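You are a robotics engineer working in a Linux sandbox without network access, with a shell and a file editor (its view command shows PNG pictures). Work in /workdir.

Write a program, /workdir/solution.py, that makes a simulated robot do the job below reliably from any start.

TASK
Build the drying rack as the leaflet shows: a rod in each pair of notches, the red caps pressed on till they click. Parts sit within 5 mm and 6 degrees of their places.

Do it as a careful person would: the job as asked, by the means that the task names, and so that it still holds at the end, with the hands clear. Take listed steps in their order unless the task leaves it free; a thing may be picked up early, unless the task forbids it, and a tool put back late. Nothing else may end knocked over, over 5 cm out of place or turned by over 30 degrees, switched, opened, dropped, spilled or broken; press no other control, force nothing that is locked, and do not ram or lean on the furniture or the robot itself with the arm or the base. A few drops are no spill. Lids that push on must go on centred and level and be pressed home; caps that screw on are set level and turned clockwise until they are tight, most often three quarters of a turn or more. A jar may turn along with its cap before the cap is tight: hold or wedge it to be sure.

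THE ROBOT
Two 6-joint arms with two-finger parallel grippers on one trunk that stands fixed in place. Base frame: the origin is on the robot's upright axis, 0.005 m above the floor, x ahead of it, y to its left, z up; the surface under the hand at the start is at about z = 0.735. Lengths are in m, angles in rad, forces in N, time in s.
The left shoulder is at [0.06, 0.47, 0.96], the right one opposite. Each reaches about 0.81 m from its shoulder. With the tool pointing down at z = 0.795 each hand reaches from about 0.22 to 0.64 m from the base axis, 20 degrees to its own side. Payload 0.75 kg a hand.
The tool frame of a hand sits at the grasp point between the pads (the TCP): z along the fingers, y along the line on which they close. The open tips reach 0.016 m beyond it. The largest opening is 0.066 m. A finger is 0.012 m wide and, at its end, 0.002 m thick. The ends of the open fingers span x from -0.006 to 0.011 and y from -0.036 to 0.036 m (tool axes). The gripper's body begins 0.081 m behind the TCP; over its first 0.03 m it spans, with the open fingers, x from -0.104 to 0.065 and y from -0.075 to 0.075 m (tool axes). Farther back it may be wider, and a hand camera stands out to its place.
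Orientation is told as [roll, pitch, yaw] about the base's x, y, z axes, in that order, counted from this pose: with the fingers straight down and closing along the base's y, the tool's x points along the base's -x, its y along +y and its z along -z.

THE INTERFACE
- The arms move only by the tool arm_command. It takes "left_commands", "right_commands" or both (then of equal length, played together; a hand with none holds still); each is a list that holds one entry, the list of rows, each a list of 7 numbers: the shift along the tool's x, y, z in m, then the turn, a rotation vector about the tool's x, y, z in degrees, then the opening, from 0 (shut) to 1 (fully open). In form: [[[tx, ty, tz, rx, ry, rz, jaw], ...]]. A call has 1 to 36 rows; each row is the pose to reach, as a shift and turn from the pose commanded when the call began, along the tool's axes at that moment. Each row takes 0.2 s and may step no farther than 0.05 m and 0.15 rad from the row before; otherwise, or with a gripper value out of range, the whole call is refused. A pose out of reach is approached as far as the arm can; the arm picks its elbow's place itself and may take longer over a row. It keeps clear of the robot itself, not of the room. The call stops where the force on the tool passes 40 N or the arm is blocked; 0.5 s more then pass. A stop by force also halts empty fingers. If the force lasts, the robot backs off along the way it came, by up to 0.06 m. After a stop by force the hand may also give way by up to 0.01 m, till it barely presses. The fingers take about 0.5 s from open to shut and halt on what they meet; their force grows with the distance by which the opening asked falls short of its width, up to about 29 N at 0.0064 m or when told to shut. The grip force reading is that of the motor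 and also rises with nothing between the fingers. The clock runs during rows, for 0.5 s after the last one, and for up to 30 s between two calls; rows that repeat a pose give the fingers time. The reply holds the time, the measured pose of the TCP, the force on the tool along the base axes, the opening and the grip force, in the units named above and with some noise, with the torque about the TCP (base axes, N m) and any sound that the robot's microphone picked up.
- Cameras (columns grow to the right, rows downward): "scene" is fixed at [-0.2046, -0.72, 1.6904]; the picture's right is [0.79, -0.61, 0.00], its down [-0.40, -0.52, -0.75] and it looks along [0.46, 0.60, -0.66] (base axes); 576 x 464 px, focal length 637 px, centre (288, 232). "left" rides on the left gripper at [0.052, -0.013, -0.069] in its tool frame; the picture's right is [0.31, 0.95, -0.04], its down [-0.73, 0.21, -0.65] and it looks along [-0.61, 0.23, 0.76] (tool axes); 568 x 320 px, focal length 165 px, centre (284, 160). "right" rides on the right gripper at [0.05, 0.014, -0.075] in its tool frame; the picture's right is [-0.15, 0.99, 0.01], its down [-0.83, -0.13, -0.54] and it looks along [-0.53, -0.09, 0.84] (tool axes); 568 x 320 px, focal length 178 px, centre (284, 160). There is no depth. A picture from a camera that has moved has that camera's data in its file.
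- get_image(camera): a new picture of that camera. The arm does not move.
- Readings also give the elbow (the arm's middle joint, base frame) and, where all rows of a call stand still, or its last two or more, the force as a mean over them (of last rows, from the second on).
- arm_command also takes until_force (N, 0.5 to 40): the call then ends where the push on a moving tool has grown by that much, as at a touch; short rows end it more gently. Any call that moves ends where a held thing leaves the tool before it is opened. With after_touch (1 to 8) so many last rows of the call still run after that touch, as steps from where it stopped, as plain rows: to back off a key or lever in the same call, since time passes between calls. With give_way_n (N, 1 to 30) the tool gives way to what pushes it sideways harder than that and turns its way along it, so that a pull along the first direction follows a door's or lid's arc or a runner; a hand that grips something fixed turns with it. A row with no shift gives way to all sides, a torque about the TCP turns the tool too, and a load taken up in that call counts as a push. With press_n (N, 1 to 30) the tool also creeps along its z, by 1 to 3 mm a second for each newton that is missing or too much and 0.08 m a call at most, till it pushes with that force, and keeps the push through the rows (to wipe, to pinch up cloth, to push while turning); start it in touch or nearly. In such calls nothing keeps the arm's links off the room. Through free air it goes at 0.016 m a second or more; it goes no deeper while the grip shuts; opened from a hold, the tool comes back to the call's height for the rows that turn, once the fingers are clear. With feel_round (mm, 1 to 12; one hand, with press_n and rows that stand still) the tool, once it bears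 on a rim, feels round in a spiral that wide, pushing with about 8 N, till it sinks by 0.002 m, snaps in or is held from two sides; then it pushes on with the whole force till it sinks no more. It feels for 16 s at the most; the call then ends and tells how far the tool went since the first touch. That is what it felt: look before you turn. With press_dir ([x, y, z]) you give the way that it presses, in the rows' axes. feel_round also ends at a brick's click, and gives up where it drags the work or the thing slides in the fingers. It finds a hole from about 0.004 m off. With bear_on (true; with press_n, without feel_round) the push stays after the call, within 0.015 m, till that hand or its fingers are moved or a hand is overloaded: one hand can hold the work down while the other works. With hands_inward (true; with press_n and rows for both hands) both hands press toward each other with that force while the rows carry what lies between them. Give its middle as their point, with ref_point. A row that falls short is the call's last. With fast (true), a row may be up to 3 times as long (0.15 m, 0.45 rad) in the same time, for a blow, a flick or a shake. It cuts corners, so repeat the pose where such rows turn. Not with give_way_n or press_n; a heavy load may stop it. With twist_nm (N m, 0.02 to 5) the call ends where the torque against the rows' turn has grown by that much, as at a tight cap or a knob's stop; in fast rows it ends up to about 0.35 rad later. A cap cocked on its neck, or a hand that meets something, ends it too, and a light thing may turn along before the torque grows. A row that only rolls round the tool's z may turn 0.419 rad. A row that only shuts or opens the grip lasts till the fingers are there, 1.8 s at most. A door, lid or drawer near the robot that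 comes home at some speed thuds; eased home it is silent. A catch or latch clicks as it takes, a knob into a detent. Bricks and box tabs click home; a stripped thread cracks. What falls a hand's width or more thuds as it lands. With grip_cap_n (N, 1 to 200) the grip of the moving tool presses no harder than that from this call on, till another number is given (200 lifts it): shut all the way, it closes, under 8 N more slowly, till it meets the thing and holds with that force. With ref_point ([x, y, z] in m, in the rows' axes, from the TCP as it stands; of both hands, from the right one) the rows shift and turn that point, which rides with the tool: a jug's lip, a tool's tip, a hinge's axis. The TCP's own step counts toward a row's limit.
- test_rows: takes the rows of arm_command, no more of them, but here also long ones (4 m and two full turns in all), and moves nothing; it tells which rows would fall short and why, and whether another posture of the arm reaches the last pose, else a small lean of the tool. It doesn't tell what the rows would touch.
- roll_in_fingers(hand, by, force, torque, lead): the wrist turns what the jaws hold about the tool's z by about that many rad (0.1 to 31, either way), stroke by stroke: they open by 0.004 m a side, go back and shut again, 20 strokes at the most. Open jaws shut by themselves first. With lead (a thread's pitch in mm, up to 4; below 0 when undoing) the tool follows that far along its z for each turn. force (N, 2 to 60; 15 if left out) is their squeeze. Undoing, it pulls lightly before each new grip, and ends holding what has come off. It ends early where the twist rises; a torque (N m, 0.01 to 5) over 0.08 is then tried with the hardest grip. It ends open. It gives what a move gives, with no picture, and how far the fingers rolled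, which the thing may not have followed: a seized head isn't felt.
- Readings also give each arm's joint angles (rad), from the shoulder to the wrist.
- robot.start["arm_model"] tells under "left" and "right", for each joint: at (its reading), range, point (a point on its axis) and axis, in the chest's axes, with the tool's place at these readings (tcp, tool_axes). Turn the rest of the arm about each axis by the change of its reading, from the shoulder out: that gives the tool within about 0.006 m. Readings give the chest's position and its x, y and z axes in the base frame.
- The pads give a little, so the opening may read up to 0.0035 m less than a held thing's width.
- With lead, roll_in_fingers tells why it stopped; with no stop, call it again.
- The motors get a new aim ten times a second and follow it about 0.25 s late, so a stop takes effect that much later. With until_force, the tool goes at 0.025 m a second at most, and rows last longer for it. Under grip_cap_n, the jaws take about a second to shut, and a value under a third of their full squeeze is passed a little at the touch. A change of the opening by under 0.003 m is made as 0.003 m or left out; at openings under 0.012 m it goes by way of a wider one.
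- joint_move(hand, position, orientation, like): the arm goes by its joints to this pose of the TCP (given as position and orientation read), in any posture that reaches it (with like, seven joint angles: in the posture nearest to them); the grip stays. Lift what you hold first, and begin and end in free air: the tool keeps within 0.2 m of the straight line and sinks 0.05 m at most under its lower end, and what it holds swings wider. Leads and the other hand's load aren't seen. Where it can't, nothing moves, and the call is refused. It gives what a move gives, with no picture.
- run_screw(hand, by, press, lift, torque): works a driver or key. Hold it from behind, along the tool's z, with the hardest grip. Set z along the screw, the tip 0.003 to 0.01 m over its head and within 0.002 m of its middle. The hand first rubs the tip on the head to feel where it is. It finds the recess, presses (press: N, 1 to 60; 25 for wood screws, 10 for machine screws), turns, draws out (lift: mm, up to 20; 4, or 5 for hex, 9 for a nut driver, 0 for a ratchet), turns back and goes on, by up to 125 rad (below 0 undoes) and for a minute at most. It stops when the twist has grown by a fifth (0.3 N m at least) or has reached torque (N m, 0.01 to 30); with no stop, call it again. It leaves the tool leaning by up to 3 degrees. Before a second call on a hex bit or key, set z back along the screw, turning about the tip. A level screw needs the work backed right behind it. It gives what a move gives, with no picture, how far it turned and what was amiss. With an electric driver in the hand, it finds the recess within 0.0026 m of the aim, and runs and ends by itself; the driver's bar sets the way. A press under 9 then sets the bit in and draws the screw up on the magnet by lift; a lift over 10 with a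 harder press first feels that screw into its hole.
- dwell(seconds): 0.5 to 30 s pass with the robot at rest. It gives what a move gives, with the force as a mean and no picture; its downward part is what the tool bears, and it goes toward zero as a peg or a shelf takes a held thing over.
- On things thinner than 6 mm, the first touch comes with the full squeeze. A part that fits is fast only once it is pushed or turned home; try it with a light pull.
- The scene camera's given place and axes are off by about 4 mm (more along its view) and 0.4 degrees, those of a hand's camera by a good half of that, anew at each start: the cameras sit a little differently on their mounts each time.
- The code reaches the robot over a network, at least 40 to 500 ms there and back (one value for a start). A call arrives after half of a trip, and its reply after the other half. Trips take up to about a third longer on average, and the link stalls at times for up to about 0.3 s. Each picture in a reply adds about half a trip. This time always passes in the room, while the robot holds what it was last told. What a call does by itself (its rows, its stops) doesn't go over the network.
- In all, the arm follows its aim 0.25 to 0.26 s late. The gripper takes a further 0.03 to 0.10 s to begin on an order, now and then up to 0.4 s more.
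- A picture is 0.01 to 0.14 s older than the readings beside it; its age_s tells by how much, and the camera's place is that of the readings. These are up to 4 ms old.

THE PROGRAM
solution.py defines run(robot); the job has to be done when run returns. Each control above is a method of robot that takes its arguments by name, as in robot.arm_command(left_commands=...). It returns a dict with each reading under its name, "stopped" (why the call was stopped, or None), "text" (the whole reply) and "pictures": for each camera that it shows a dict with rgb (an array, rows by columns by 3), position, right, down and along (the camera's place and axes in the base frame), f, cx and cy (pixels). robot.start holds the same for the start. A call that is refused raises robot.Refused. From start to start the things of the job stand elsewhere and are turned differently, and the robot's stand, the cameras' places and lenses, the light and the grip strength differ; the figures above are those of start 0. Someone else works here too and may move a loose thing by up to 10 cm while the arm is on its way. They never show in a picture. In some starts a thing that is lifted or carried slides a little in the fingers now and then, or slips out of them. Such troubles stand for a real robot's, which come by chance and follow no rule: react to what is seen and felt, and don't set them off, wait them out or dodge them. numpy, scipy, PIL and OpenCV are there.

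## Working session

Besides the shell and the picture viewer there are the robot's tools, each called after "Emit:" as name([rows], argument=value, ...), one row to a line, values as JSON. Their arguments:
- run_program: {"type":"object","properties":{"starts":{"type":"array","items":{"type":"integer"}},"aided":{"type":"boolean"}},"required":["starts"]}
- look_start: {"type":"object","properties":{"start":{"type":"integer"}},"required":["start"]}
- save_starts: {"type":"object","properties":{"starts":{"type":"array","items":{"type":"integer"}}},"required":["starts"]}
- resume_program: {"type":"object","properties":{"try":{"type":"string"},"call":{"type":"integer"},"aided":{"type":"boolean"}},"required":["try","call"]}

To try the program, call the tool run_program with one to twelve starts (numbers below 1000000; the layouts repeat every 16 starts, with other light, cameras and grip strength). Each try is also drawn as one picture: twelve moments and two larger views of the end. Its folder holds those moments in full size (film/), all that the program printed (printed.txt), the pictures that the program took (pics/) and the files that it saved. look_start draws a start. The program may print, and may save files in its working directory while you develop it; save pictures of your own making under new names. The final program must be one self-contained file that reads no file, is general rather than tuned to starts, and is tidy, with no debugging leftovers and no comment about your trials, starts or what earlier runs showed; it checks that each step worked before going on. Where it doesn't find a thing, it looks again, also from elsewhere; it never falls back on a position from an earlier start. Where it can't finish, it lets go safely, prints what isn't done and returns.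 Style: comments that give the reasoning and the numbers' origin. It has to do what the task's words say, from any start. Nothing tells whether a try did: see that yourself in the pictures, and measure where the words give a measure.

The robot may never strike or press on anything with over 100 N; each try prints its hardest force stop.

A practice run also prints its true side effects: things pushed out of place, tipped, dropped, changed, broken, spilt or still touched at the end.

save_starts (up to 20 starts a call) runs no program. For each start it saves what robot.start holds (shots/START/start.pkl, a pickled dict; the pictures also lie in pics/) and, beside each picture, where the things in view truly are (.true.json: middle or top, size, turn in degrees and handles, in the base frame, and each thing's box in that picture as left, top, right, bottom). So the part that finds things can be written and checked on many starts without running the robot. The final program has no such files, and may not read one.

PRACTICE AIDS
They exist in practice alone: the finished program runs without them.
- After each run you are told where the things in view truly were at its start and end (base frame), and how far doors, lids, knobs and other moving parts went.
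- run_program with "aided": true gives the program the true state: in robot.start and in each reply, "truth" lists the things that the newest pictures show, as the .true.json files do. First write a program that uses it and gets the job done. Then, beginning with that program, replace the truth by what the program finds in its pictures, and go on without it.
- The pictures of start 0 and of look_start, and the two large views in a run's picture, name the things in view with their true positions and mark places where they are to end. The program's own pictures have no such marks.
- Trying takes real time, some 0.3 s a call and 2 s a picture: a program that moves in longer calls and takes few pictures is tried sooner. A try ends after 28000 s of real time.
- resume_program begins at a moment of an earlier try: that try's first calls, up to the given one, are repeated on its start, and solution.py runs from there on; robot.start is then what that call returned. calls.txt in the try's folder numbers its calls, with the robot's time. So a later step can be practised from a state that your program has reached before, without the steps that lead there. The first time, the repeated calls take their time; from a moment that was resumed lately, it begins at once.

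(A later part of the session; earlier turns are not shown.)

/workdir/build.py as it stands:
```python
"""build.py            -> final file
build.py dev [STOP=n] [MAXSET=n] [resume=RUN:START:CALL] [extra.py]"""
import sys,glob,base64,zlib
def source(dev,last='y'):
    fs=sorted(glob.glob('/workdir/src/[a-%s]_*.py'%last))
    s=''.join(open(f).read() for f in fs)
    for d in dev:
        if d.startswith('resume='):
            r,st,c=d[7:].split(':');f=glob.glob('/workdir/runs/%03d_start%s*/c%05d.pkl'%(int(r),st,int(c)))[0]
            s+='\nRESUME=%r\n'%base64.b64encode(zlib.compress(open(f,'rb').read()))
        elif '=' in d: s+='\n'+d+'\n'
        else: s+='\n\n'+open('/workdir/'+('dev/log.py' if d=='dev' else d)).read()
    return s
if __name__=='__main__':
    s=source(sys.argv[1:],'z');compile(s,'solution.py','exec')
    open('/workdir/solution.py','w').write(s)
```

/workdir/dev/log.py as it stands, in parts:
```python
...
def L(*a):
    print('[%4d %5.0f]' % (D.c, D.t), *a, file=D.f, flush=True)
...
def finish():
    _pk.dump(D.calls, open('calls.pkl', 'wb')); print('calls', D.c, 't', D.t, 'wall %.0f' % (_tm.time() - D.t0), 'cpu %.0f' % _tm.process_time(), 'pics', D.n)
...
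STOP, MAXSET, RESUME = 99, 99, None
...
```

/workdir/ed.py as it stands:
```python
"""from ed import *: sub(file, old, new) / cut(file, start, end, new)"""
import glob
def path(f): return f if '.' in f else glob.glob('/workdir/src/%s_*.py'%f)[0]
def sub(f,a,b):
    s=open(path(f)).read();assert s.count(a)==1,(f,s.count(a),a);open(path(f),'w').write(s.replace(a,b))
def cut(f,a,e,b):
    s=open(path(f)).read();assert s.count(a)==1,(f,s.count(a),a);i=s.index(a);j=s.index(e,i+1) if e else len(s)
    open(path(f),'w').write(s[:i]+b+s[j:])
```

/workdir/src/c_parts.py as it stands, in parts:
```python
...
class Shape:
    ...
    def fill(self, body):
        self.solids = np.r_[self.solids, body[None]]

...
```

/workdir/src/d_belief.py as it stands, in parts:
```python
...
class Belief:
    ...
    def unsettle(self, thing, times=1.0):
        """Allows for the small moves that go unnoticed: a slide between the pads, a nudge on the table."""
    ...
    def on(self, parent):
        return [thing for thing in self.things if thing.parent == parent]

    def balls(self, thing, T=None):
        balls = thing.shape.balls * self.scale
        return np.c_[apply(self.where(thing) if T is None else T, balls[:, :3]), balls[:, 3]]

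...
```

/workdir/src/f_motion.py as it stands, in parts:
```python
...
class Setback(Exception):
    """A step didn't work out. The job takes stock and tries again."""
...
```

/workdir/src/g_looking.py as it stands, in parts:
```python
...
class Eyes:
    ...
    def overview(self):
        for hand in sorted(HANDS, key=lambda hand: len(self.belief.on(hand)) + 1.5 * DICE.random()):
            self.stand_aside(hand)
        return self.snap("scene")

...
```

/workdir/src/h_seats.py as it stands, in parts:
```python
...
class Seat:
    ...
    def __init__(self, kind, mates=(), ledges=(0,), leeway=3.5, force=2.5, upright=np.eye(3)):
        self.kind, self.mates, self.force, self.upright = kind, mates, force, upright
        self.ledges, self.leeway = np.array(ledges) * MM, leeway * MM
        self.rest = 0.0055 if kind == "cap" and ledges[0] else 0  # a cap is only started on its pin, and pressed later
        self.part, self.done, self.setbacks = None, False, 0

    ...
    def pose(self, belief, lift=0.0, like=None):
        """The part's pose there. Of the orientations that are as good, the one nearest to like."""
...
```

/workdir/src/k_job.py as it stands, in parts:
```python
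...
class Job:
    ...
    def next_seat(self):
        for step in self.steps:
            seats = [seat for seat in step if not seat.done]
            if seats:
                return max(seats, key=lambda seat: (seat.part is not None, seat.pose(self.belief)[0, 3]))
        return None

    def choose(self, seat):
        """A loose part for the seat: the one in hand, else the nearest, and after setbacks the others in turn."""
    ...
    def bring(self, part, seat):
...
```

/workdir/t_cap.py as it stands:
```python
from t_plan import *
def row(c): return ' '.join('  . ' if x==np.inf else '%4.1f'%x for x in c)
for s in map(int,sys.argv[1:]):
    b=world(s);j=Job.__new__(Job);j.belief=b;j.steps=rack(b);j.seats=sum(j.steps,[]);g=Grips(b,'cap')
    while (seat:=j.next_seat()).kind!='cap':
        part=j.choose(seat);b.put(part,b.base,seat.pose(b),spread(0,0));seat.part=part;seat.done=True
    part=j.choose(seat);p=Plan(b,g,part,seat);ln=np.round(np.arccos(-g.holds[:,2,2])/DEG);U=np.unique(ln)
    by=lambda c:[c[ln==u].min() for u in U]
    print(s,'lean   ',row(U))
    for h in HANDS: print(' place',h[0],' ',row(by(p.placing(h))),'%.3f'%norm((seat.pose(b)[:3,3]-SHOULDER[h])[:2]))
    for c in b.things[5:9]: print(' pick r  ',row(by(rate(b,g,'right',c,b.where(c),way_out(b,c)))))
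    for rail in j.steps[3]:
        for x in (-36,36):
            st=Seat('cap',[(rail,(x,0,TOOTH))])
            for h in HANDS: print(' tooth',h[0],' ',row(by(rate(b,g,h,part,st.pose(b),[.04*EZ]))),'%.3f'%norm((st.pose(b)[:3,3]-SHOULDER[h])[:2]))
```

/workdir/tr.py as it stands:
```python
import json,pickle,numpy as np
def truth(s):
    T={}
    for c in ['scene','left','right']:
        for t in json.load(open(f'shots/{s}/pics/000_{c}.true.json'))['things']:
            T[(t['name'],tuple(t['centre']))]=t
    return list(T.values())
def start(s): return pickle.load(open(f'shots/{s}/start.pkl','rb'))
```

```bash
cd /workdir && cat src/k_job.py dev/log.py off.py
```

```text
# ---------------------------------------------------------------- the job

class Job:
    def __init__(self, robot):
        self.belief = Belief()
        self.arms = Arms(robot, self.belief)
        self.eyes = Eyes(robot, self.belief, self.arms)
        self.hands = Hands(self.belief, self.arms, self.eyes)
        self.steps = rack(self.belief)
        self.seats = [seat for step in self.steps for seat in step]
        self.grips = {}
        self.trays = np.zeros((0, 2))  # where parts lay at first

    def survey(self):
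        belief = self.belief
        self.eyes.calibrate()
        for kind in list(KIT)[1:]:
            self.eyes.seek(kind, thorough=False)
        self.grips = {kind: Grips(belief, kind) for kind in list(KIT)[1:]}
        self.trays = np.concatenate([self.trays] + [belief.balls(part)[:, :2] for part in belief.on("table")])

    def next_seat(self):
        for step in self.steps:
            seats = [seat for seat in step if not seat.done]
            if seats:
                return max(seats, key=lambda seat: (seat.part is not None, seat.pose(self.belief)[0, 3]))
        return None

    def choose(self, seat):
        """A loose part for the seat: the one in hand, else the nearest, and after setbacks the others in turn."""
        belief = self.belief
        loose = [part for part in belief.known() if part.kind == seat.kind and all(s.part is not part for s in self.seats)]
        if not loose:
            self.eyes.overview()
            self.eyes.seek(seat.kind, thorough=True)
            raise Setback("a %s had to be searched for" % seat.kind)
        loose.sort(key=lambda part: min(norm(belief.middle(part) - shoulder) for shoulder in SHOULDER.values()))
        return next((part for part in loose if part.parent != "table"), loose[seat.setbacks // 2 % len(loose)])

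    def stopover(self, plan):
        """A cap is too small for two hands. It is set down on a tooth of an upper rail, where both reach it."""
        belief, part = self.belief, plan.part
        choices = []
        for rail in (seat for seat in self.seats if part.kind == "cap" and seat.kind == "yellow rail"):
            for x in np.convolve(NOTCHES, (0.5, 0.5), "valid"):
                seat = Seat(part.kind, [(rail, (x, 0, TOOTH))])
                there = Plan(belief, plan.grips, part, seat)
                cost = there.setting()[0] if part.parent in HANDS else there.picking()[0]
                choices.append((cost + plan.picking(seat.pose(belief))[0], seat))
        cost, seat = min(choices, key=lambda choice: choice[0], default=(np.inf, None))
        if cost == np.inf:
            raise Setback("no way to bring the %s to its place" % part.kind)
        return seat

    def bring(self, part, seat):
        grips = self.grips[part.kind]
        plan = Plan(self.belief, grips, part, seat)
        for _ in range(8):
            if part.parent not in HANDS:
                cost, hand, hold = plan.picking()
                if cost < np.inf:
                    self.hands.pick(hand, part, grips, hold)
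                    continue
            else:
                cost, like = plan.setting()
                if plan.passing().min() < cost:
                    self.hands.pass_over(part, grips, *plan.meeting())
                    continue
                if cost < np.inf:
                    return self.hands.fit(part, grips, seat, like)
            self.bring(part, self.stopover(plan))
        raise Setback("no hold that sets the %s in" % part.kind)

    def is_home(self, seat):
        """Whether the pictures show a part in its seat. One that seems not to be is given a second look."""
        for cameras in ((*HANDS, "scene"), ()):
            self.hands.measure(seat.part, seat, 1.2 * MM, cameras)
            if seat.holds_home(self.belief, seat.part):
                return True
            self.belief.unsettle(seat.part, 2)
        return False

    def fill(self, seat):
        if not seat.part:
            self.bring(self.choose(seat), seat)
        caps_on = sum(other.done for other in self.seats if other.rest)
        if seat.rest and self.arms.clicks <= caps_on:
            self.hands.press(seat.part, seat, *Plan(self.belief, self.grips["cap"], seat.part, seat).pressing())
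        if not self.is_home(seat):
            seat.part = None
            raise Setback("the %s isn't home" % seat.kind)
        if seat.rest and self.arms.clicks <= caps_on:
            raise Setback("the cap didn't click")
        seat.done = True

    def forget(self, thing):
        thing.parent = None
        for seat in self.seats:
            if seat.part is thing or seat.part and None in seat.bearers:
                seat.part, seat.done = None, False

    def get_clear(self, hand):
        """After a setback: gives up a part that is gone, and moves off whatever the hand is close to."""
        belief, arms = self.belief, self.arms
        belief.bound_for[hand] = []
        for part in belief.on(hand):
            if not self.hands.holds(hand, part):
                self.forget(part)
        if hand in arms.astray:
            arms.anchor(hand)
        if not belief.on(hand) and not arms.jaws[hand]:
            arms.grip(hand, max(0.03, belief.opening[hand] + 0.01))
        room = Room(belief, hand)
        for _ in range(7):
            T = belief.where(hand)
            ways = np.array([shifted(T, 0.02 * EZ)] + [T @ pose(-0.02 * EZ)] * (not belief.on(hand)))
            q = inverse(hand, shifted(ways, -belief[hand, "stand"]))
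            if room.gaps(belief.posture(hand))[0] > 0.012 or not in_range(q, 0).any():
                break
            arms.step(hand, ways[(room.gaps(q) + in_range(q, 0)).argmax()], 0)

    def take_stock(self, suspects):
        """Checks everything in the scene camera, looks closely at what is in doubt, and searches for what is gone."""
        belief, eyes = self.belief, self.eyes
        for hand in HANDS:
            self.get_clear(hand)
        view = eyes.overview()
        belief.unsettle(belief.base, 3)
        if any(fit.support < eyes.TRUSTED for fit in eyes.study(view, [belief.base]).values()):
            eyes.find_base()
        fits = eyes.study(eyes.last["scene"], belief.known()[1:])
        for thing in {*suspects, *(thing for thing, fit in fits.items() if fit.share > 0.5 and fit.support < 0.35)}:
            if thing.is_known and thing.parent not in HANDS and not eyes.confirm(thing):
                self.forget(thing)
        for kind in list(KIT)[1:]:
            eyes.seek(kind, thorough=False)

    def work(self):
        """Fills seat after seat. Gives the reason why it had to give up, or None."""
        setback = None
        for _ in range(60):
            seat = self.seats[0]
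            try:
                if not self.grips:
                    self.survey()
                elif setback:
                    self.take_stock(setback.args[1:])
                while seat := self.next_seat():
                    self.fill(seat)
                return None
            except (Setback, self.arms.robot.Refused) as error:
                setback = error
                print("Trying again:", error.args[0])
                seat.setbacks += 1
                if seat.setbacks > 12:
                    break
        return setback.args[0]
import pickle as _pk, time as _tm, copy as _cp, sys as _sys
np.set_printoptions(precision=2, suppress=True, linewidth=200)
class _D: pass
D = _D(); D.n = 0; D.calls = []; D.t = 0; D.f = open('log.txt', 'w'); D.t0 = _tm.time(); D.c = 0
def L(*a):
    print('[%4d %5.0f]' % (D.c, D.t), *a, file=D.f, flush=True)
def state(b):
    ix = {t: i for i, t in enumerate(b.things)}
    return dict(x=b.x.copy(), P=b.P.copy(), reading=dict(b.reading), opening=dict(b.opening), mount=dict(b.mount), leaflet=b.leaflet,
                things=[(ix.get(t.parent, t.parent), t.local, {k: v for k, v in vars(t).items() if k not in ('parent', 'local')}) for t in b.things],
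                extra={k: v for k, v in vars(b).items() if k in ('trays',)})
def restore(b, s):
    b.x, b.P, b.leaflet = s['x'].copy(), s['P'].copy(), s['leaflet']
    b.reading, b.opening, b.mount = dict(s['reading']), dict(s['opening']), dict(s['mount'])
    vars(b).update(s.get('extra', {}))
    for h in HANDS: b.limbs[h] = limbs(b.mount[h][:3, 3])
    for t, (p, l, e) in zip(b.things, s['things']):
        t.parent, t.local = b.things[p] if isinstance(p, int) else p, l
        vars(t).update(e)
class Spy:
    def __init__(s, r): s.r = r; s.start = r.start; s.Refused = r.Refused
    def __getattr__(s, name):
        def f(**k):
            r = getattr(s.r, name)(**k); D.c += 1
            if name == 'get_image':
                p = r['pictures'][k['camera']]; D.pic = {a: p[a] for a in p.keys()}
            elif 't' in r:
                D.t = r['t']
                if r['stopped'] or 'reach' in r['text'] or any(w in r['text'] for w in ('sound', 'click', 'thud', 'hear', 'microph')) or 'press_n' in k or 'short' in r['text']:
                    L('TEXT', name, ' | '.join(l for l in r['text'].split('\n') if not l.startswith(('left_', 'right_', 'chest', 't:')))[:500])
            return r
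        return f
_snap = Eyes.snap
def snap(self, camera):
    v = _snap(self, camera); D.n += 1; v.id = D.n
    p = dict(D.pic); p['rgb'] = cv2.imencode('.png', np.array(p['rgb']))[1]
    import zlib
    open('v%04d.pkl' % D.n, 'wb').write(zlib.compress(_pk.dumps((camera, p, state(self.belief))), 1))
    return v
Eyes.snap = snap
_study = Eyes.study
def study(self, view, things):
    b = self.belief
    before = {t: b.relative(view.camera, t)[0] for t in things}
    fits = _study(self, view, things)
    o = ''
    for t, f in fits.items():
        g = gap(before[t], b.relative(view.camera, t)[0])
        o += ' %s%d %.2f/%d(%.1f,%.1f)' % (t.kind[:4], b.things.index(t), f.support, f.length, norm(g[:3]) / MM, norm(g[3:]) / DEG)
    L('  see v%d %s' % (getattr(view, 'id', 0), view.camera), o)
    return fits
Eyes.study = study
_send = Arms.send
def send(self, hand, poses, **o):
    try: _send(self, hand, poses, **o)
    finally:
        r = self.reply
        D.calls.append((hand, _sys._getframe(2).f_code.co_name, len(poses), inverse(hand, poses[-1]), self.belief.reading[hand].copy(), self.trim[hand].copy(), list(r[hand + '_wrist_force']) + list(r[hand + '_moment']), D.t, D.c, r[hand + '_opening']))
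Arms.send = send
def finish():
    _pk.dump(D.calls, open('calls.pkl', 'wb')); print('calls', D.c, 't', D.t, 'wall %.0f' % (_tm.time() - D.t0), 'cpu %.0f' % _tm.process_time(), 'pics', D.n)
def wrap_(cls, name, before=None, after=None):
    f = getattr(cls, name)
    def g(self, *a, **k):
        if before: before(self, *a, **k)
        try: r = f(self, *a, **k)
        except Setback as e:
            if not hasattr(e, 'logged'): e.logged = 1; L('SETBACK in', name, e.args[0])
            raise
        if after: after(r, self, *a, **k)
        return r
    setattr(cls, name, g)
def nm(b, t): return '%s%d' % (t.kind[:4], b.things.index(t))
def descr(H): return 'at%s z%s x%s' % ((apply(H, [PAD])[0] / MM).round().astype(int), H[:3, 2].round(1), H[:3, 0].round(1))
def f1(v): return '[' + ' '.join('%.1f' % x for x in np.ravel(v)) + ']'
def _stepped(r, s, hand, T, push=None):
    L('    step', hand[0], 'z%.1f' % ((s.belief.where(hand)[2, 3] - s.belief.table) / MM), 'off', f1(gap(s.belief.where(hand), T) / spread(1, 1)), '' if push is None else 'push %.1f' % push, 'F', f1(s.reply[hand + '_wrist_force']), 'o%.1f' % (s.belief.opening[hand] / MM))
wrap_(Arms, 'step', None, _stepped)
wrap_(Arms, 'travel', None, lambda r, s, hand, T: L('   travel', hand[0], _sys._getframe(2).f_code.co_name, f1(T[:3, 3] * 100), 'q', f1(s.belief.reading[hand]), 'off %.1f' % (norm(gap(s.belief.where(hand), T)[:3]) / MM)))
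wrap_(Hands, 'take', lambda s, hand, part, grips, hold: L(' TAKE', hand, nm(s.belief, part), descr(hold), 'toolz', f1((s.belief.where(part) @ hold)[:3, 2])),
      lambda r, s, hand, part, grips, hold: L('  took o%.1f' % (s.belief.opening[hand] / MM), 'grip', s.arms.reply[hand + '_grip_force']))
wrap_(Hands, 'fit', lambda s, part, grips, seat, like: L(' FIT', part.parent, nm(s.belief, part)))
wrap_(Hands, 'press', lambda s, part, seat, hand, touch: L(' PRESS', hand, descr(touch)))
def _measured(r, s, part, seat, *a):
    b = s.belief; h, aside, turn = seat.misfit(b, part)
    L('  measured', nm(b, part), 'h', f1(h / MM), 'aside %.1f turn %.1f' % (aside / MM, turn / DEG), 'sd', f1([np.sqrt(np.diag(b.uncertainty(part, m, p))) / MM for m, p in zip(seat.bearers, seat.points(b, seat.ledges[0]))]), descr(inv(part.local)) if part.parent in HANDS else '')
wrap_(Hands, 'measure', None, _measured)
wrap_(Eyes, 'seek', None, lambda r, s, kind, thorough: L(' SEEK', kind, thorough, 'missing', len(s.belief.missing(kind))) if s.belief.missing(kind) or thorough else 0)
def _fill(j, seat):
    b = j.belief; ix = {t: i for i, t in enumerate(b.things)}; a = j.arms
    L('SEAT', j.seats.index(seat), seat.kind, f1(seat.pose(b)[:3, 3] * 100), 'base', f1(b.where(b.base)[:3, 3] / MM), '%.1f' % (heading(b.where(b.base)[:3, 0]) / DEG), 'scale %.4f' % b.scale)
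    _pk.dump(dict(b=state(b), seats=[(ix.get(s.part), s.done, s.setbacks) for s in j.seats], trays=j.trays, arms=(a.aim, a.jaws, a.trim, a.astray), clicks=a.clicks, c=D.c, n=D.n), open('c%05d.pkl' % D.c, 'wb'))
    if sum(s.done for s in j.seats) >= STOP or sum(s.setbacks for s in j.seats) > MAXSET: raise StopIteration
wrap_(Job, 'fill', _fill)
wrap_(Job, 'take_stock', lambda j, s: L('STOCK'))
wrap_(Job, 'survey')
wrap_(Job, 'forget', lambda j, t: L(' FORGET', nm(j.belief, t)))
STOP, MAXSET, RESUME = 99, 99, None
def run(robot):
    import traceback, base64, zlib
    robot = Spy(robot); j = Job(robot)
    if RESUME:
        s = _pk.loads(zlib.decompress(base64.b64decode(RESUME))); b = j.belief; restore(b, s['b']); a = j.arms
        a.aim, a.jaws, a.trim, a.astray = s['arms']; j.trays = s['trays']; a.clicks = s.get('clicks', 0); D.c += s['c']; D.n = s['n']; a.take_in(robot.start)
        for seat, (p, d, n) in zip(j.seats, s['seats']): seat.part, seat.done, seat.setbacks = None if p is None else b.things[p], d, 0
        j.grips = {kind: Grips(b, kind) for kind in list(KIT)[1:]}
    try: print('gave up:', j.work())
    except StopIteration: pass
    except Exception: L(traceback.format_exc()); print(traceback.format_exc()[-700:])
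    print('done', sum(s.done for s in j.seats)); finish()
import build
open('/workdir/lib.py','w').write(build.source([]))
import lib
from lib import *
from mont import mont
from tr import truth,start
import pickle,time,sys,glob
np.set_printoptions(precision=2,suppress=True,linewidth=200)
def rd(r,h): return pose(r[h+'_position'],Rotation.from_euler('xyz',r[h+'_orientation']).as_matrix()@np.diag([-1.,1,-1]))
def fresh(S):
    b=Belief();V={c:View(c,S['pictures'][c]) for c in('scene','left','right')}
    b.mount['scene']=V['scene'].given
    for h in HANDS:
        T=rd(S,h);b.mount[h]=inv(T)@V[h].given;b.read(h,inverse(h,T));b.opening[h]=S[h+'_opening'];b.limbs[h]=limbs(b.mount[h][:3,3])
    return b,V
def overlay(b,v,z=2,things=None,arms=False):
    im=cv2.resize(v.rgb[:,:,::-1],None,fx=z,fy=z,interpolation=cv2.INTER_CUBIC)
    for t in things or b.known():
        f=Fitter(b,v,t)
        if f.choose_visible():
            for u in (f.samples()[0]+.5)*z-.5: cv2.circle(im,(int(round(u[0])),int(round(u[1]))),1 if z>3 else 0,(255,0,200),-1)
    if arms:
        C=b.camera(v.camera)[0]
        for h in HANDS:
            L=[shifted(T,b[h,'stand']) for T in forward(h,b.posture(h))]
            for l in b.limbs[h]:
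                if h==v.camera and not l.finger: continue
                P=apply(inv(C)@l.frame(L,b.opening[h]),l.skin);P=P[P[:,2]>.005]
                if len(P)>2: cv2.polylines(im,[cv2.convexHull(((v.project(P)+.5)*z).astype(np.int32))],True,(0,255,0))
    return im
import zlib
_src=open('/workdir/dev/log.py').read();exec(_src[_src.index('def state'):_src.index('class Spy')])
def rundir(r):
    if '/' in str(r): return r
    a=str(r).split(':');return sorted(glob.glob('/workdir/runs/%s_start%s'%(('%03d'%int(a[0]),a[1]) if len(a)>1 else ('*',a[0]))))[-1]
def load(r,n):
    c,p,s=pickle.loads(zlib.decompress(open('%s/v%04d.pkl'%(rundir(r),n),'rb').read()))
    p['rgb']=cv2.imdecode(p['rgb'],1);b=Belief();restore(b,s);v=View(c,p);v.id=n
    return b,v
def label(im,t): cv2.putText(im,str(t),(5,18),0,.6,(0,255,0),2);return im
def job(r,c=None):
    f=sorted(glob.glob(rundir(r)+'/c[0-9]*.pkl'));f=f[-1] if c is None else [x for x in f if int(x[-9:-4])<=c][-1]
    s=pickle.load(open(f,'rb'));j=Job.__new__(Job);b=j.belief=Belief();restore(b,s['b']);j.steps=rack(b);j.seats=sum(j.steps,[]);j.trays=s['trays']
    for seat,(p,d,n) in zip(j.seats,s['seats']): seat.part,seat.done=None if p is None else b.things[p],d
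    j.grips={k:Grips(b,k) for k in list(KIT)[1:]}
    return j,b
```

```bash
cd /workdir && cat t_find2.py; cat t_close.py; cat t_plan.py; ls runs | tail -12
```

```text
from off import *
def err(b,t,s):
    tr=[x for x in truth(s%16) if t.kind.split()[-1] in x['name']]
    return min([norm(b.middle(t)[:2]-x['centre'][:2]) for x in tr]+[9])*1e3
for s in (32,33,34,37,42,40):
  for n in map(int,sys.argv[1:]):
    b,v=load('8:%d'%s,n);o=''
    t=time.time();find(b,v,'post',.3,0);F=[x for x in b.known() if x.kind=='post']
    print(s,n,'%.1fs '%(time.time()-t)+' '.join('%.2f/%.2f(%d,%+d)'%(f.support,f.share,err(b,x,s),np.sign(f.pose[1,2])) for f,x in [(Fitter(b,v,x).run(),x) for x in F] if f))
"""closest side views of a point of a kind: t_close.py kind z(mm) [runs glob]"""
from off import *
kind=sys.argv[1];zs=[float(a) for a in sys.argv[2].split(',')];out=[]
for f in sorted(glob.glob('runs/%s/v*.pkl'%sys.argv[3])):
    try: b,v=load(f[:-10],int(f[-8:-4]))
    except Exception: continue
    if v.camera=='scene': continue
    C=b.camera(v.camera)[0]
    for t in b.known():
        if t.kind!=kind: continue
        for z in zs:
            p=apply(b.where(t),[[0,0,z*MM*b.scale]]);q=apply(inv(C),p)
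            if v.shows(q,25)[0] and not hidden(b.screens(v.camera,[t]),C[:3,3],p)[0]:
                c=abs(unit(p[0]-C[:3,3])@b.where(t)[:3,2]);out.append((norm(q[0])*(1+2*c*c)/unit(q[0])[2],f,v.project(q)[0],norm(q[0]),c,v.rgb,v.f))
ims=[];last=[]
for _,f,u,d,c,rgb,ff in sorted(out,key=lambda o:o[0]):
    if any(g[:-10]==f[:-10] and norm(u-w)<15 for g,w in last): continue
    last.append((f,u));r=int(.022*ff/d);im=cv2.getRectSubPix(rgb[:,:,::-1].copy(),(2*r,2*r),tuple(map(float,u)))
    ims.append(label(cv2.resize(im,(400,400),interpolation=cv2.INTER_CUBIC),'%s %d'%(f[5:-4],d*1000)))
    if len(ims)==8: break
mont(ims,sys.argv[4] if len(sys.argv)>4 else 'tmp/a.png',4)
"""feasibility of all plans from the true layouts"""
from off import *
def world(s):
    b,V=fresh(start(s));T=truth(s);tb=[t for t in T if 'base' in t['name']][0];k=tb['size'][0]/.29
    b.x[b.slot['scale']]=np.log(k);b.x[b.slot['table']]=tb['foot_top_z'][0]-.738;z=spread(.1,.01)
    for t in T:
        kind=[n for n in KIT if all(w in t['name'].split() for w in n.split())][0];th=b.missing(kind)[0];R=rot(t['yaw']*DEG*EZ);c=np.array(t['centre'])
        if kind in('post','rod'): R=R@rot(90*DEG*EX)*1;R=R@rot(np.pi*EX) if kind=='post' else R;P=pose(c-(kind=='post')*.098*k*R[:,2],R)
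        else:
            if 'rail' in kind: R=R@rot(90*DEG*EZ)
            P=pose([*c[:2],t['foot_top_z'][0]],R)
        b.put(th,'table',P,z)
    rods=sorted([t for t in b.known() if t.kind=='rod'],key=lambda t:b.middle(t)[1])
    b.put(b.missing('rod')[0],'table',shifted(b.where(rods[-1]),b.middle(rods[-1])-b.middle(rods[-2])),z)
    ps=sorted([t for t in b.known() if t.kind=='post' or 'rail' in t.kind],key=lambda t:b.middle(t)[0]);a,e=b.middle(ps[0]),b.middle(ps[-1]);n=np.cross(unit((e-a)*[1,1,0]),EZ)
    for f in (0,.4,.75,1): p=a+f*(e-a)+n*.125*k;b.put(b.missing('cap')[0],'table',pose([*p[:2],b.table+.005]),z)
    return b
def descr(H):
    return 'at%s z%s x%s'%((apply(H,[PAD])[0]/MM).round().astype(int),H[:3,2].round(1),H[:3,0].round(1))
if __name__=='__main__':
  for s in map(int,sys.argv[1:]):
    b=world(s);j=Job.__new__(Job);j.belief=b;j.steps=rack(b);j.seats=sum(j.steps,[]);t0=time.time()
    j.grips={k:Grips(b,k) for k in list(KIT)[1:]};j.trays=np.concatenate([b.balls(p)[:,:2] for p in b.on('table')]);o='%d %s'%(s,b.where(b.base)[:2,3]);last=None
    while (seat:=j.next_seat()):
        part=j.choose(seat);g=j.grips[part.kind];p=Plan(b,g,part,seat);c,h,H=p.picking();w=h[0]
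        if c==np.inf and part.kind=='cap':
            try: st=j.stopover(p);b.put(part,'table',st.pose(b),spread(0,0));c,h,H=p.picking();w='_'+h[0]
            except Setback: pass
        if c<np.inf:
            part.parent,part.local=h,inv(H)
            while p.passing().min()<p.setting()[0]:
                try: X,H=p.meeting()
                except Setback: w+='!';break
                h=OTHER[h];part.parent,part.local=h,inv(H);w+=h[0]
            if 'rail' in part.kind: w+='(%s%d)'%('side' if abs(H[2,1])>.5 else 'top',apply(H,[PAD])[0,0]/MM)
            if 'post' in part.kind: w+='(%d%s)'%(apply(H,[PAD])[0,2]/MM,'v^'[int(H[2,0]>0)])
        o+=(' | ' if part.kind!=last else ' ')+'%s%.1f'%(w,c);last=part.kind
        b.put(part,b.base,seat.pose(b),spread(0,0));seat.part=part;seat.done=True
    print(o,'%.0fs'%(time.time()-t0),flush=True)
008_start40
008_start42
009_start33
011_start12
011_start3
011_start32
012_start12
012_start3
012_start32
013_start12
013_start3
013_start32
```

```bash
cd /workdir && cat > e1.py <<'EOF'
from ed import *
sub('k','''        self.grips = {}
        self.trays = np.zeros((0, 2))  # where parts lay at first
''','''        self.grips = {}
''')
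sub('k','''        self.trays = np.concatenate([self.trays] + [belief.balls(part)[:, :2] for part in belief.on("table")])
''','')
cut('k','    def next_seat','    def choose','''    def next_seat(self):
        """Each step is gone through twice: a hand may have brushed a neighbour, and later it can't be mended."""
        for step in self.steps:
            seat = min(step, key=lambda seat: (seat.checks, seat.part is None, -seat.pose(self.belief)[0, 3]))
            if seat.checks < 2:
                return seat
        return None

''')
sub('k','''            self.bring(self.choose(seat), seat)
        caps_on = sum(other.done for other in self.seats if other.rest)
''','''            self.bring(self.choose(seat), seat)
        elif seat.checks:
            self.belief.unsettle(seat.part, 0.7)
        caps_on = sum(other.checks > 0 for other in self.seats if other.rest and other is not seat)
''')
sub('k','''            seat.part = None
            raise Setback("the %s isn't home" % seat.kind)''','''            seat.part, seat.checks = None, 0
            raise Setback("the %s isn't home" % seat.kind)''')
sub('k','        seat.done = True\n','        seat.checks += 1\n')
sub('k','seat.part, seat.done = None, False','seat.part, seat.checks = None, 0')
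sub('h','self.part, self.done, self.setbacks = None, False, 0','self.part, self.setbacks = None, 0\n        self.checks = 0  # how often the part was seen to be home')
sub('k','''                    self.fill(seat)
                return None
''','''                    self.fill(seat)
                self.eyes.overview()
                return None
''')
sub('dev/log.py','s.done, s.setbacks) for s in j.seats], trays=j.trays,','s.checks, s.setbacks) for s in j.seats],')
sub('dev/log.py','if sum(s.done for s in j.seats) >= STOP','if sum(s.checks > 0 for s in j.seats) >= STOP')
sub('dev/log.py'," j.trays = s['trays'];","")
sub('dev/log.py','seat.part, seat.done, seat.setbacks =','seat.part, seat.checks, seat.setbacks =')
sub('dev/log.py',"sum(s.done for s in j.seats)); finish()","sum(s.checks > 0 for s in j.seats)); finish()")
sub('dev/log.py',"L('SEAT', j.seats","L('SEAT' if not seat.checks else 'recheck', j.seats")
sub('off.py',";j.trays=s['trays']","")
sub('off.py',"seat.part,seat.done=","seat.part,seat.checks=")
sub('t_plan.py',"seat.done=True","seat.checks=2")
EOF
python e1.py && grep -n "done\|trays" t_cap.py; python build.py dev MAXSET=6 && (OMP_NUM_THREADS=1 python t_plan.py 0 1 2 3 4 5 6 7 > tmp/p1 & OMP_NUM_THREADS=1 python t_plan.py 8 9 10 11 12 13 14 15 > tmp/p2; wait; cat tmp/p1 tmp/p2)
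```

```text
6:        part=j.choose(seat);b.put(part,b.base,seat.pose(b),spread(0,0));seat.part=part;seat.done=True
0 [0.42 0.14] | r(58v)1.5 rl(50v)3.7 r(58v)1.5 r(118v)2.8 | rl(top-71)5.7 rl(side-33)4.0 | l1.5 l1.3 l1.6 l1.5 | r(top-71)2.1 rl(side-33)3.7 | r2.0 _l1.5 r1.6 _l1.5 | l1.5 l1.6 l1.5 l1.5 36s
1 [0.52 0.03] | rl(52v)3.4 r(109v)1.5 r(109v)1.9 r(52v)1.2 | rl(side0)3.8 r(top74)3.8 | l1.5 l1.5 l1.4 l1.3 | rl(side-35)3.6 r(top0)1.4 | _l1.8 r1.6 _l1.4 r1.4 | l1.4 l1.4 l1.3 l1.2 32s
2 [0.4  0.17] | r(105v)1.7 rl(50v)3.8 r(50v)1.8 r(105v)4.0 | lr(side-33)4.7 rl(side33)4.0 | l1.5 l1.5 l1.5 l1.6 | r(top-33)1.9 rl(side33)3.7 | _l1.6 _l1.6 r1.6 _l1.6 | l1.5 l1.6 l1.3 l1.3 47s
3 [ 0.48 -0.1 ] | r(57v)1.4 r(57v)1.2 r(57v)1.2 r(57v)1.3 | rl(side-38)3.8 r(top38)1.5 | l1.8 l1.5 l1.5 l1.3 | rl(side38)3.7 r(top0)1.3 | _r1.9 r1.3 r1.5 r1.2 | l1.7 l1.5 l1.4 l1.4 27s
4 [ 0.52 -0.  ] | rl(123v)3.6 r(60v)1.3 r(60v)1.6 r(60v)1.2 | rl(side0)3.9 r(top-35)2.1 | l1.7 l1.6 l1.3 l1.3 | rl(side0)3.7 r(top0)1.4 | _l2.1 r1.6 _l1.5 r1.3 | l1.5 l1.5 l1.2 l1.2 29s
5 [ 0.57 -0.06] | rl(54v)3.6 r(62v)1.3 r(62v)1.2 r(62v)1.1 | rl(side0)3.7 r(top-76)2.6 | lr3.4 l1.8 l1.6 l1.6 | rl(side0)3.7 r(top0)1.4 | linf r1.6 r2.1 r1.3 | lr3.4 l1.7 l1.5 l1.3 20s
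6 [ 0.51 -0.05] | r(105v)1.9 r(58v)1.4 r(58v)1.4 r(58v)1.2 | rl(side0)4.5 r(top-33)1.8 | l1.7 l1.7 l1.4 l1.4 | rl(side0)3.7 r(top0)1.3 | _r2.4 r1.5 r2.5 r1.3 | l1.7 l1.7 l1.4 l1.2 22s
7 [ 0.48 -0.  ] | r(51v)1.6 r(120v)2.2 r(106v)1.9 r(120v)4.7 | r(top72)2.6 rl(side0)3.8 | l1.8 l1.8 l1.7 l1.6 | r(top0)1.7 r(top72)2.4 | r1.6 _l1.4 r1.3 r1.6 | l1.7 l1.8 l1.6 l1.4 24s
8 [ 0.56 -0.14] | r(59v)1.7 r(59v)1.4 r(59v)1.5 r(59v)1.2 | rl(top-72)5.2 r(top34)1.8 | lr3.6 lr3.6 l2.1 l1.6 | rl(side-34)4.7 r(top0)1.3 | _r2.4 r1.5 r2.3 r1.3 | lr3.5 lr3.6 l2.0 l1.7 24s
9 [0.49 0.06] | r(59v)1.4 rl(51v)3.5 r(107v)1.5 r(59v)1.5 | r(top72)3.7 rl(side0)4.0 | l1.6 l1.3 l1.4 l1.4 | r(top0)1.7 rl(side34)3.7 | r1.8 _l1.9 r1.4 _r1.7 | l1.5 l1.5 l1.4 l1.4 35s
10 [0.53 0.05] | r(110v)1.9 rl(53v)3.7 r(110v)2.0 r(110v)2.4 | r(top75)3.3 rl(side0)3.7 | l1.7 l1.7 l1.6 l1.5 | r(top0)1.9 rl(side-35)3.6 | _r2.4 _l2.4 r1.5 r2.1 | l1.6 l1.7 l1.5 l1.5 30s
11 [0.46 0.  ] | r(58v)1.4 r(105v)1.8 r(58v)1.4 r(58v)1.8 | r(top33)2.0 rl(side-33)4.1 | l1.8 l1.8 l1.6 l1.5 | r(top0)1.4 rl(side33)3.6 | r1.6 _l1.3 r1.3 r1.7 | l1.7 l1.8 l1.5 l1.3 28s
12 [0.52 0.  ] | rl(53v)3.4 r(53v)1.4 r(53v)1.6 r(61v)1.5 | rl(side0)4.0 r(top-75)2.3 | l1.7 l1.6 l1.1 l1.4 | rl(side0)3.7 r(top0)1.4 | _l2.4 r1.5 _r1.8 r1.3 | l1.4 l1.5 l1.3 l1.1 28s
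13 [0.57 0.03] | r(109v)2.2 rl(52v)3.7 r(109v)2.0 r(109v)4.0 | r(top74)3.8 rl(side35)3.7 | l1.8 l1.7 l1.7 l1.5 | r(top35)2.0 rl(side35)3.7 | _r2.8 _l3.2 r1.5 _r1.7 | l1.7 l1.7 l1.6 l1.3 25s
14 [ 0.55 -0.03] | rl(56v)3.4 r(56v)1.3 r(56v)1.4 r(64v)1.2 | rl(side0)3.9 r(top79)2.8 | l1.8 l1.5 l1.4 l1.2 | rl(side0)3.6 r(top0)1.3 | linf r1.5 _r1.6 r1.3 | l1.8 l1.6 l1.4 l1.4 27s
15 [ 0.5  -0.12] | r(58v)1.5 r(58v)1.4 r(51v)1.4 r(58v)1.3 | rl(side0)4.0 r(top34)1.9 | lr3.4 l1.9 l1.6 l1.4 | rl(side0)3.7 r(top0)1.3 | _r2.0 r1.4 r1.7 r1.4 | l2.3 l1.8 l1.5 l1.4 25s
```

```bash
cd /workdir && sed -i 's/seat.done=True/seat.checks=2/' t_cap.py && cat t_cap.py && OMP_NUM_THREADS=1 python t_cap.py 5 14 13
```

```text
from t_plan import *
def row(c): return ' '.join('  . ' if x==np.inf else '%4.1f'%x for x in c)
for s in map(int,sys.argv[1:]):
    b=world(s);j=Job.__new__(Job);j.belief=b;j.steps=rack(b);j.seats=sum(j.steps,[]);g=Grips(b,'cap')
    while (seat:=j.next_seat()).kind!='cap':
        part=j.choose(seat);b.put(part,b.base,seat.pose(b),spread(0,0));seat.part=part;seat.checks=2
    part=j.choose(seat);p=Plan(b,g,part,seat);ln=np.round(np.arccos(-g.holds[:,2,2])/DEG);U=np.unique(ln)
    by=lambda c:[c[ln==u].min() for u in U]
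    print(s,'lean   ',row(U))
    for h in HANDS: print(' place',h[0],' ',row(by(p.placing(h))),'%.3f'%norm((seat.pose(b)[:3,3]-SHOULDER[h])[:2]))
    for c in b.things[5:9]: print(' pick r  ',row(by(rate(b,g,'right',c,b.where(c),way_out(b,c)))))
    for rail in j.steps[3]:
        for x in (-36,36):
            st=Seat('cap',[(rail,(x,0,TOOTH))])
            for h in HANDS: print(' tooth',h[0],' ',row(by(rate(b,g,h,part,st.pose(b),[.04*EZ]))),'%.3f'%norm((st.pose(b)[:3,3]-SHOULDER[h])[:2]))
5 lean     0.0  8.0 16.0 24.0 32.0 40.0 48.0 56.0 64.0 72.0 80.0 88.0
 place l     .    .    .    .    .    .    .   1.4  1.7  1.8   .    .  0.727
 place r     .    .    .    .    .    .    .    .    .    .    .    .  0.797
 pick r    0.5  0.5  0.4  0.4  0.4  0.4   .    .    .    .    .    . 
 pick r    0.4  0.4  0.4  0.4  0.4  0.4   .    .    .    .    .    . 
 pick r    0.4  0.4  0.4  0.4  0.4  0.4   .    .    .    .    .    . 
 pick r    0.4  0.4  0.4  0.4  0.4  0.4   .    .    .    .    .    . 
 tooth l     .    .    .   1.1  0.6  0.5  0.4  0.4  0.4  0.5  0.5  0.8 0.628
 tooth r     .    .    .    .    .    .   1.4  1.0  0.9  0.7  1.4   .  0.719
 tooth l     .    .    .    .    .   1.0  0.6  1.0  0.8  0.7  1.1  1.7 0.688
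 tooth r     .    .    .    .    .    .    .    .    .   1.0   .    .  0.765
 tooth l     .    .    .    .    .    .    .    .    .    .    .    .  0.802
 tooth r     .   0.5  0.4  0.4  0.4  0.4  0.4  0.4  0.4  0.6  0.6  0.9 0.542
 tooth l     .    .    .    .    .    .    .    .    .    .    .    .  0.850
 tooth r     .    .    .   0.5  0.4  0.4  0.5  0.7  0.7  0.7  0.9  1.4 0.603
14 lean     0.0  8.0 16.0 24.0 32.0 40.0 48.0 56.0 64.0 72.0 80.0 88.0
 place l     .    .    .    .    .    .   1.0  1.4  1.6  1.8   .    .  0.694
 place r     .    .    .    .    .    .    .    .    .    .    .    .  0.812
 pick r    0.5  0.4  0.4  0.4  0.4  0.4   .    .    .    .    .    . 
 pick r    0.4  0.4  0.4  0.4  0.4  0.4   .    .    .    .    .    . 
 pick r    0.3  0.4  0.4  0.4  0.4  0.4   .    .    .    .    .    . 
 pick r    0.3  0.4  0.4  0.4  0.4  0.4   .    .    .    .    .    . 
 tooth l     .    .   0.9  0.5  0.4  0.4  0.4  0.4  0.4  0.5  0.6  0.9 0.589
 tooth r     .    .    .    .    .    .    .   1.0  0.9  0.7   .    .  0.735
 tooth l     .    .    .    .   1.0  0.5  0.4  0.8  0.7  0.6  0.9  1.3 0.652
 tooth r     .    .    .    .    .    .    .    .    .    .    .    .  0.780
 tooth l     .    .    .    .    .    .    .    .    .    .   1.3   .  0.768
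 tooth r     .   0.6  0.4  0.4  0.4  0.4  0.4  0.4  0.4  0.5  0.6  0.9 0.542
 tooth l     .    .    .    .    .    .    .    .    .    .    .    .  0.817
 tooth r     .    .    .   0.6  0.4  0.4  0.4  0.5  0.6  0.6  0.8  1.3 0.602
13 lean     0.0  8.0 16.0 24.0 32.0 40.0 48.0 56.0 64.0 72.0 80.0 88.0
 place l     .    .    .    .    .    .    .    .    .    .    .    .  0.817
 place r     .    .    .    .    .    .    .   2.4  2.4  1.9   .    .  0.744
 pick r    0.4  0.4  0.4  0.5  0.5  0.4   .    .    .    .    .    . 
 pick r    0.4  0.4  0.4  0.5  0.5  0.4   .    .    .    .    .    . 
 pick r     .    .   0.6  0.5  0.5  0.5   .    .    .    .    .    . 
 pick r     .    .    .    .    .   0.8   .    .    .    .    .    . 
 tooth l     .   0.7  0.5  0.4  0.4  0.4  0.4  0.4  0.4  0.5  0.5  0.8 0.548
 tooth r     .    .    .    .    .    .    .   1.2  0.9  0.8  1.2   .  0.742
 tooth l     .    .   1.1  0.6  0.5  0.4  0.4  0.6  0.8  0.7  1.0   .  0.590
 tooth r     .    .    .    .    .    .    .    .    .    .    .    .  0.801
 tooth l     .    .    .    .    .    .    .    .    .   1.1   .    .  0.765
 tooth r     .    .    .    .   0.5  0.4  0.5  0.5  0.5  0.6  0.6  0.9 0.633
 tooth l     .    .    .    .    .    .    .    .    .    .    .    .  0.795
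 tooth r     .    .    .    .    .    .   0.7  0.8  0.7  0.8   .    .  0.701
```

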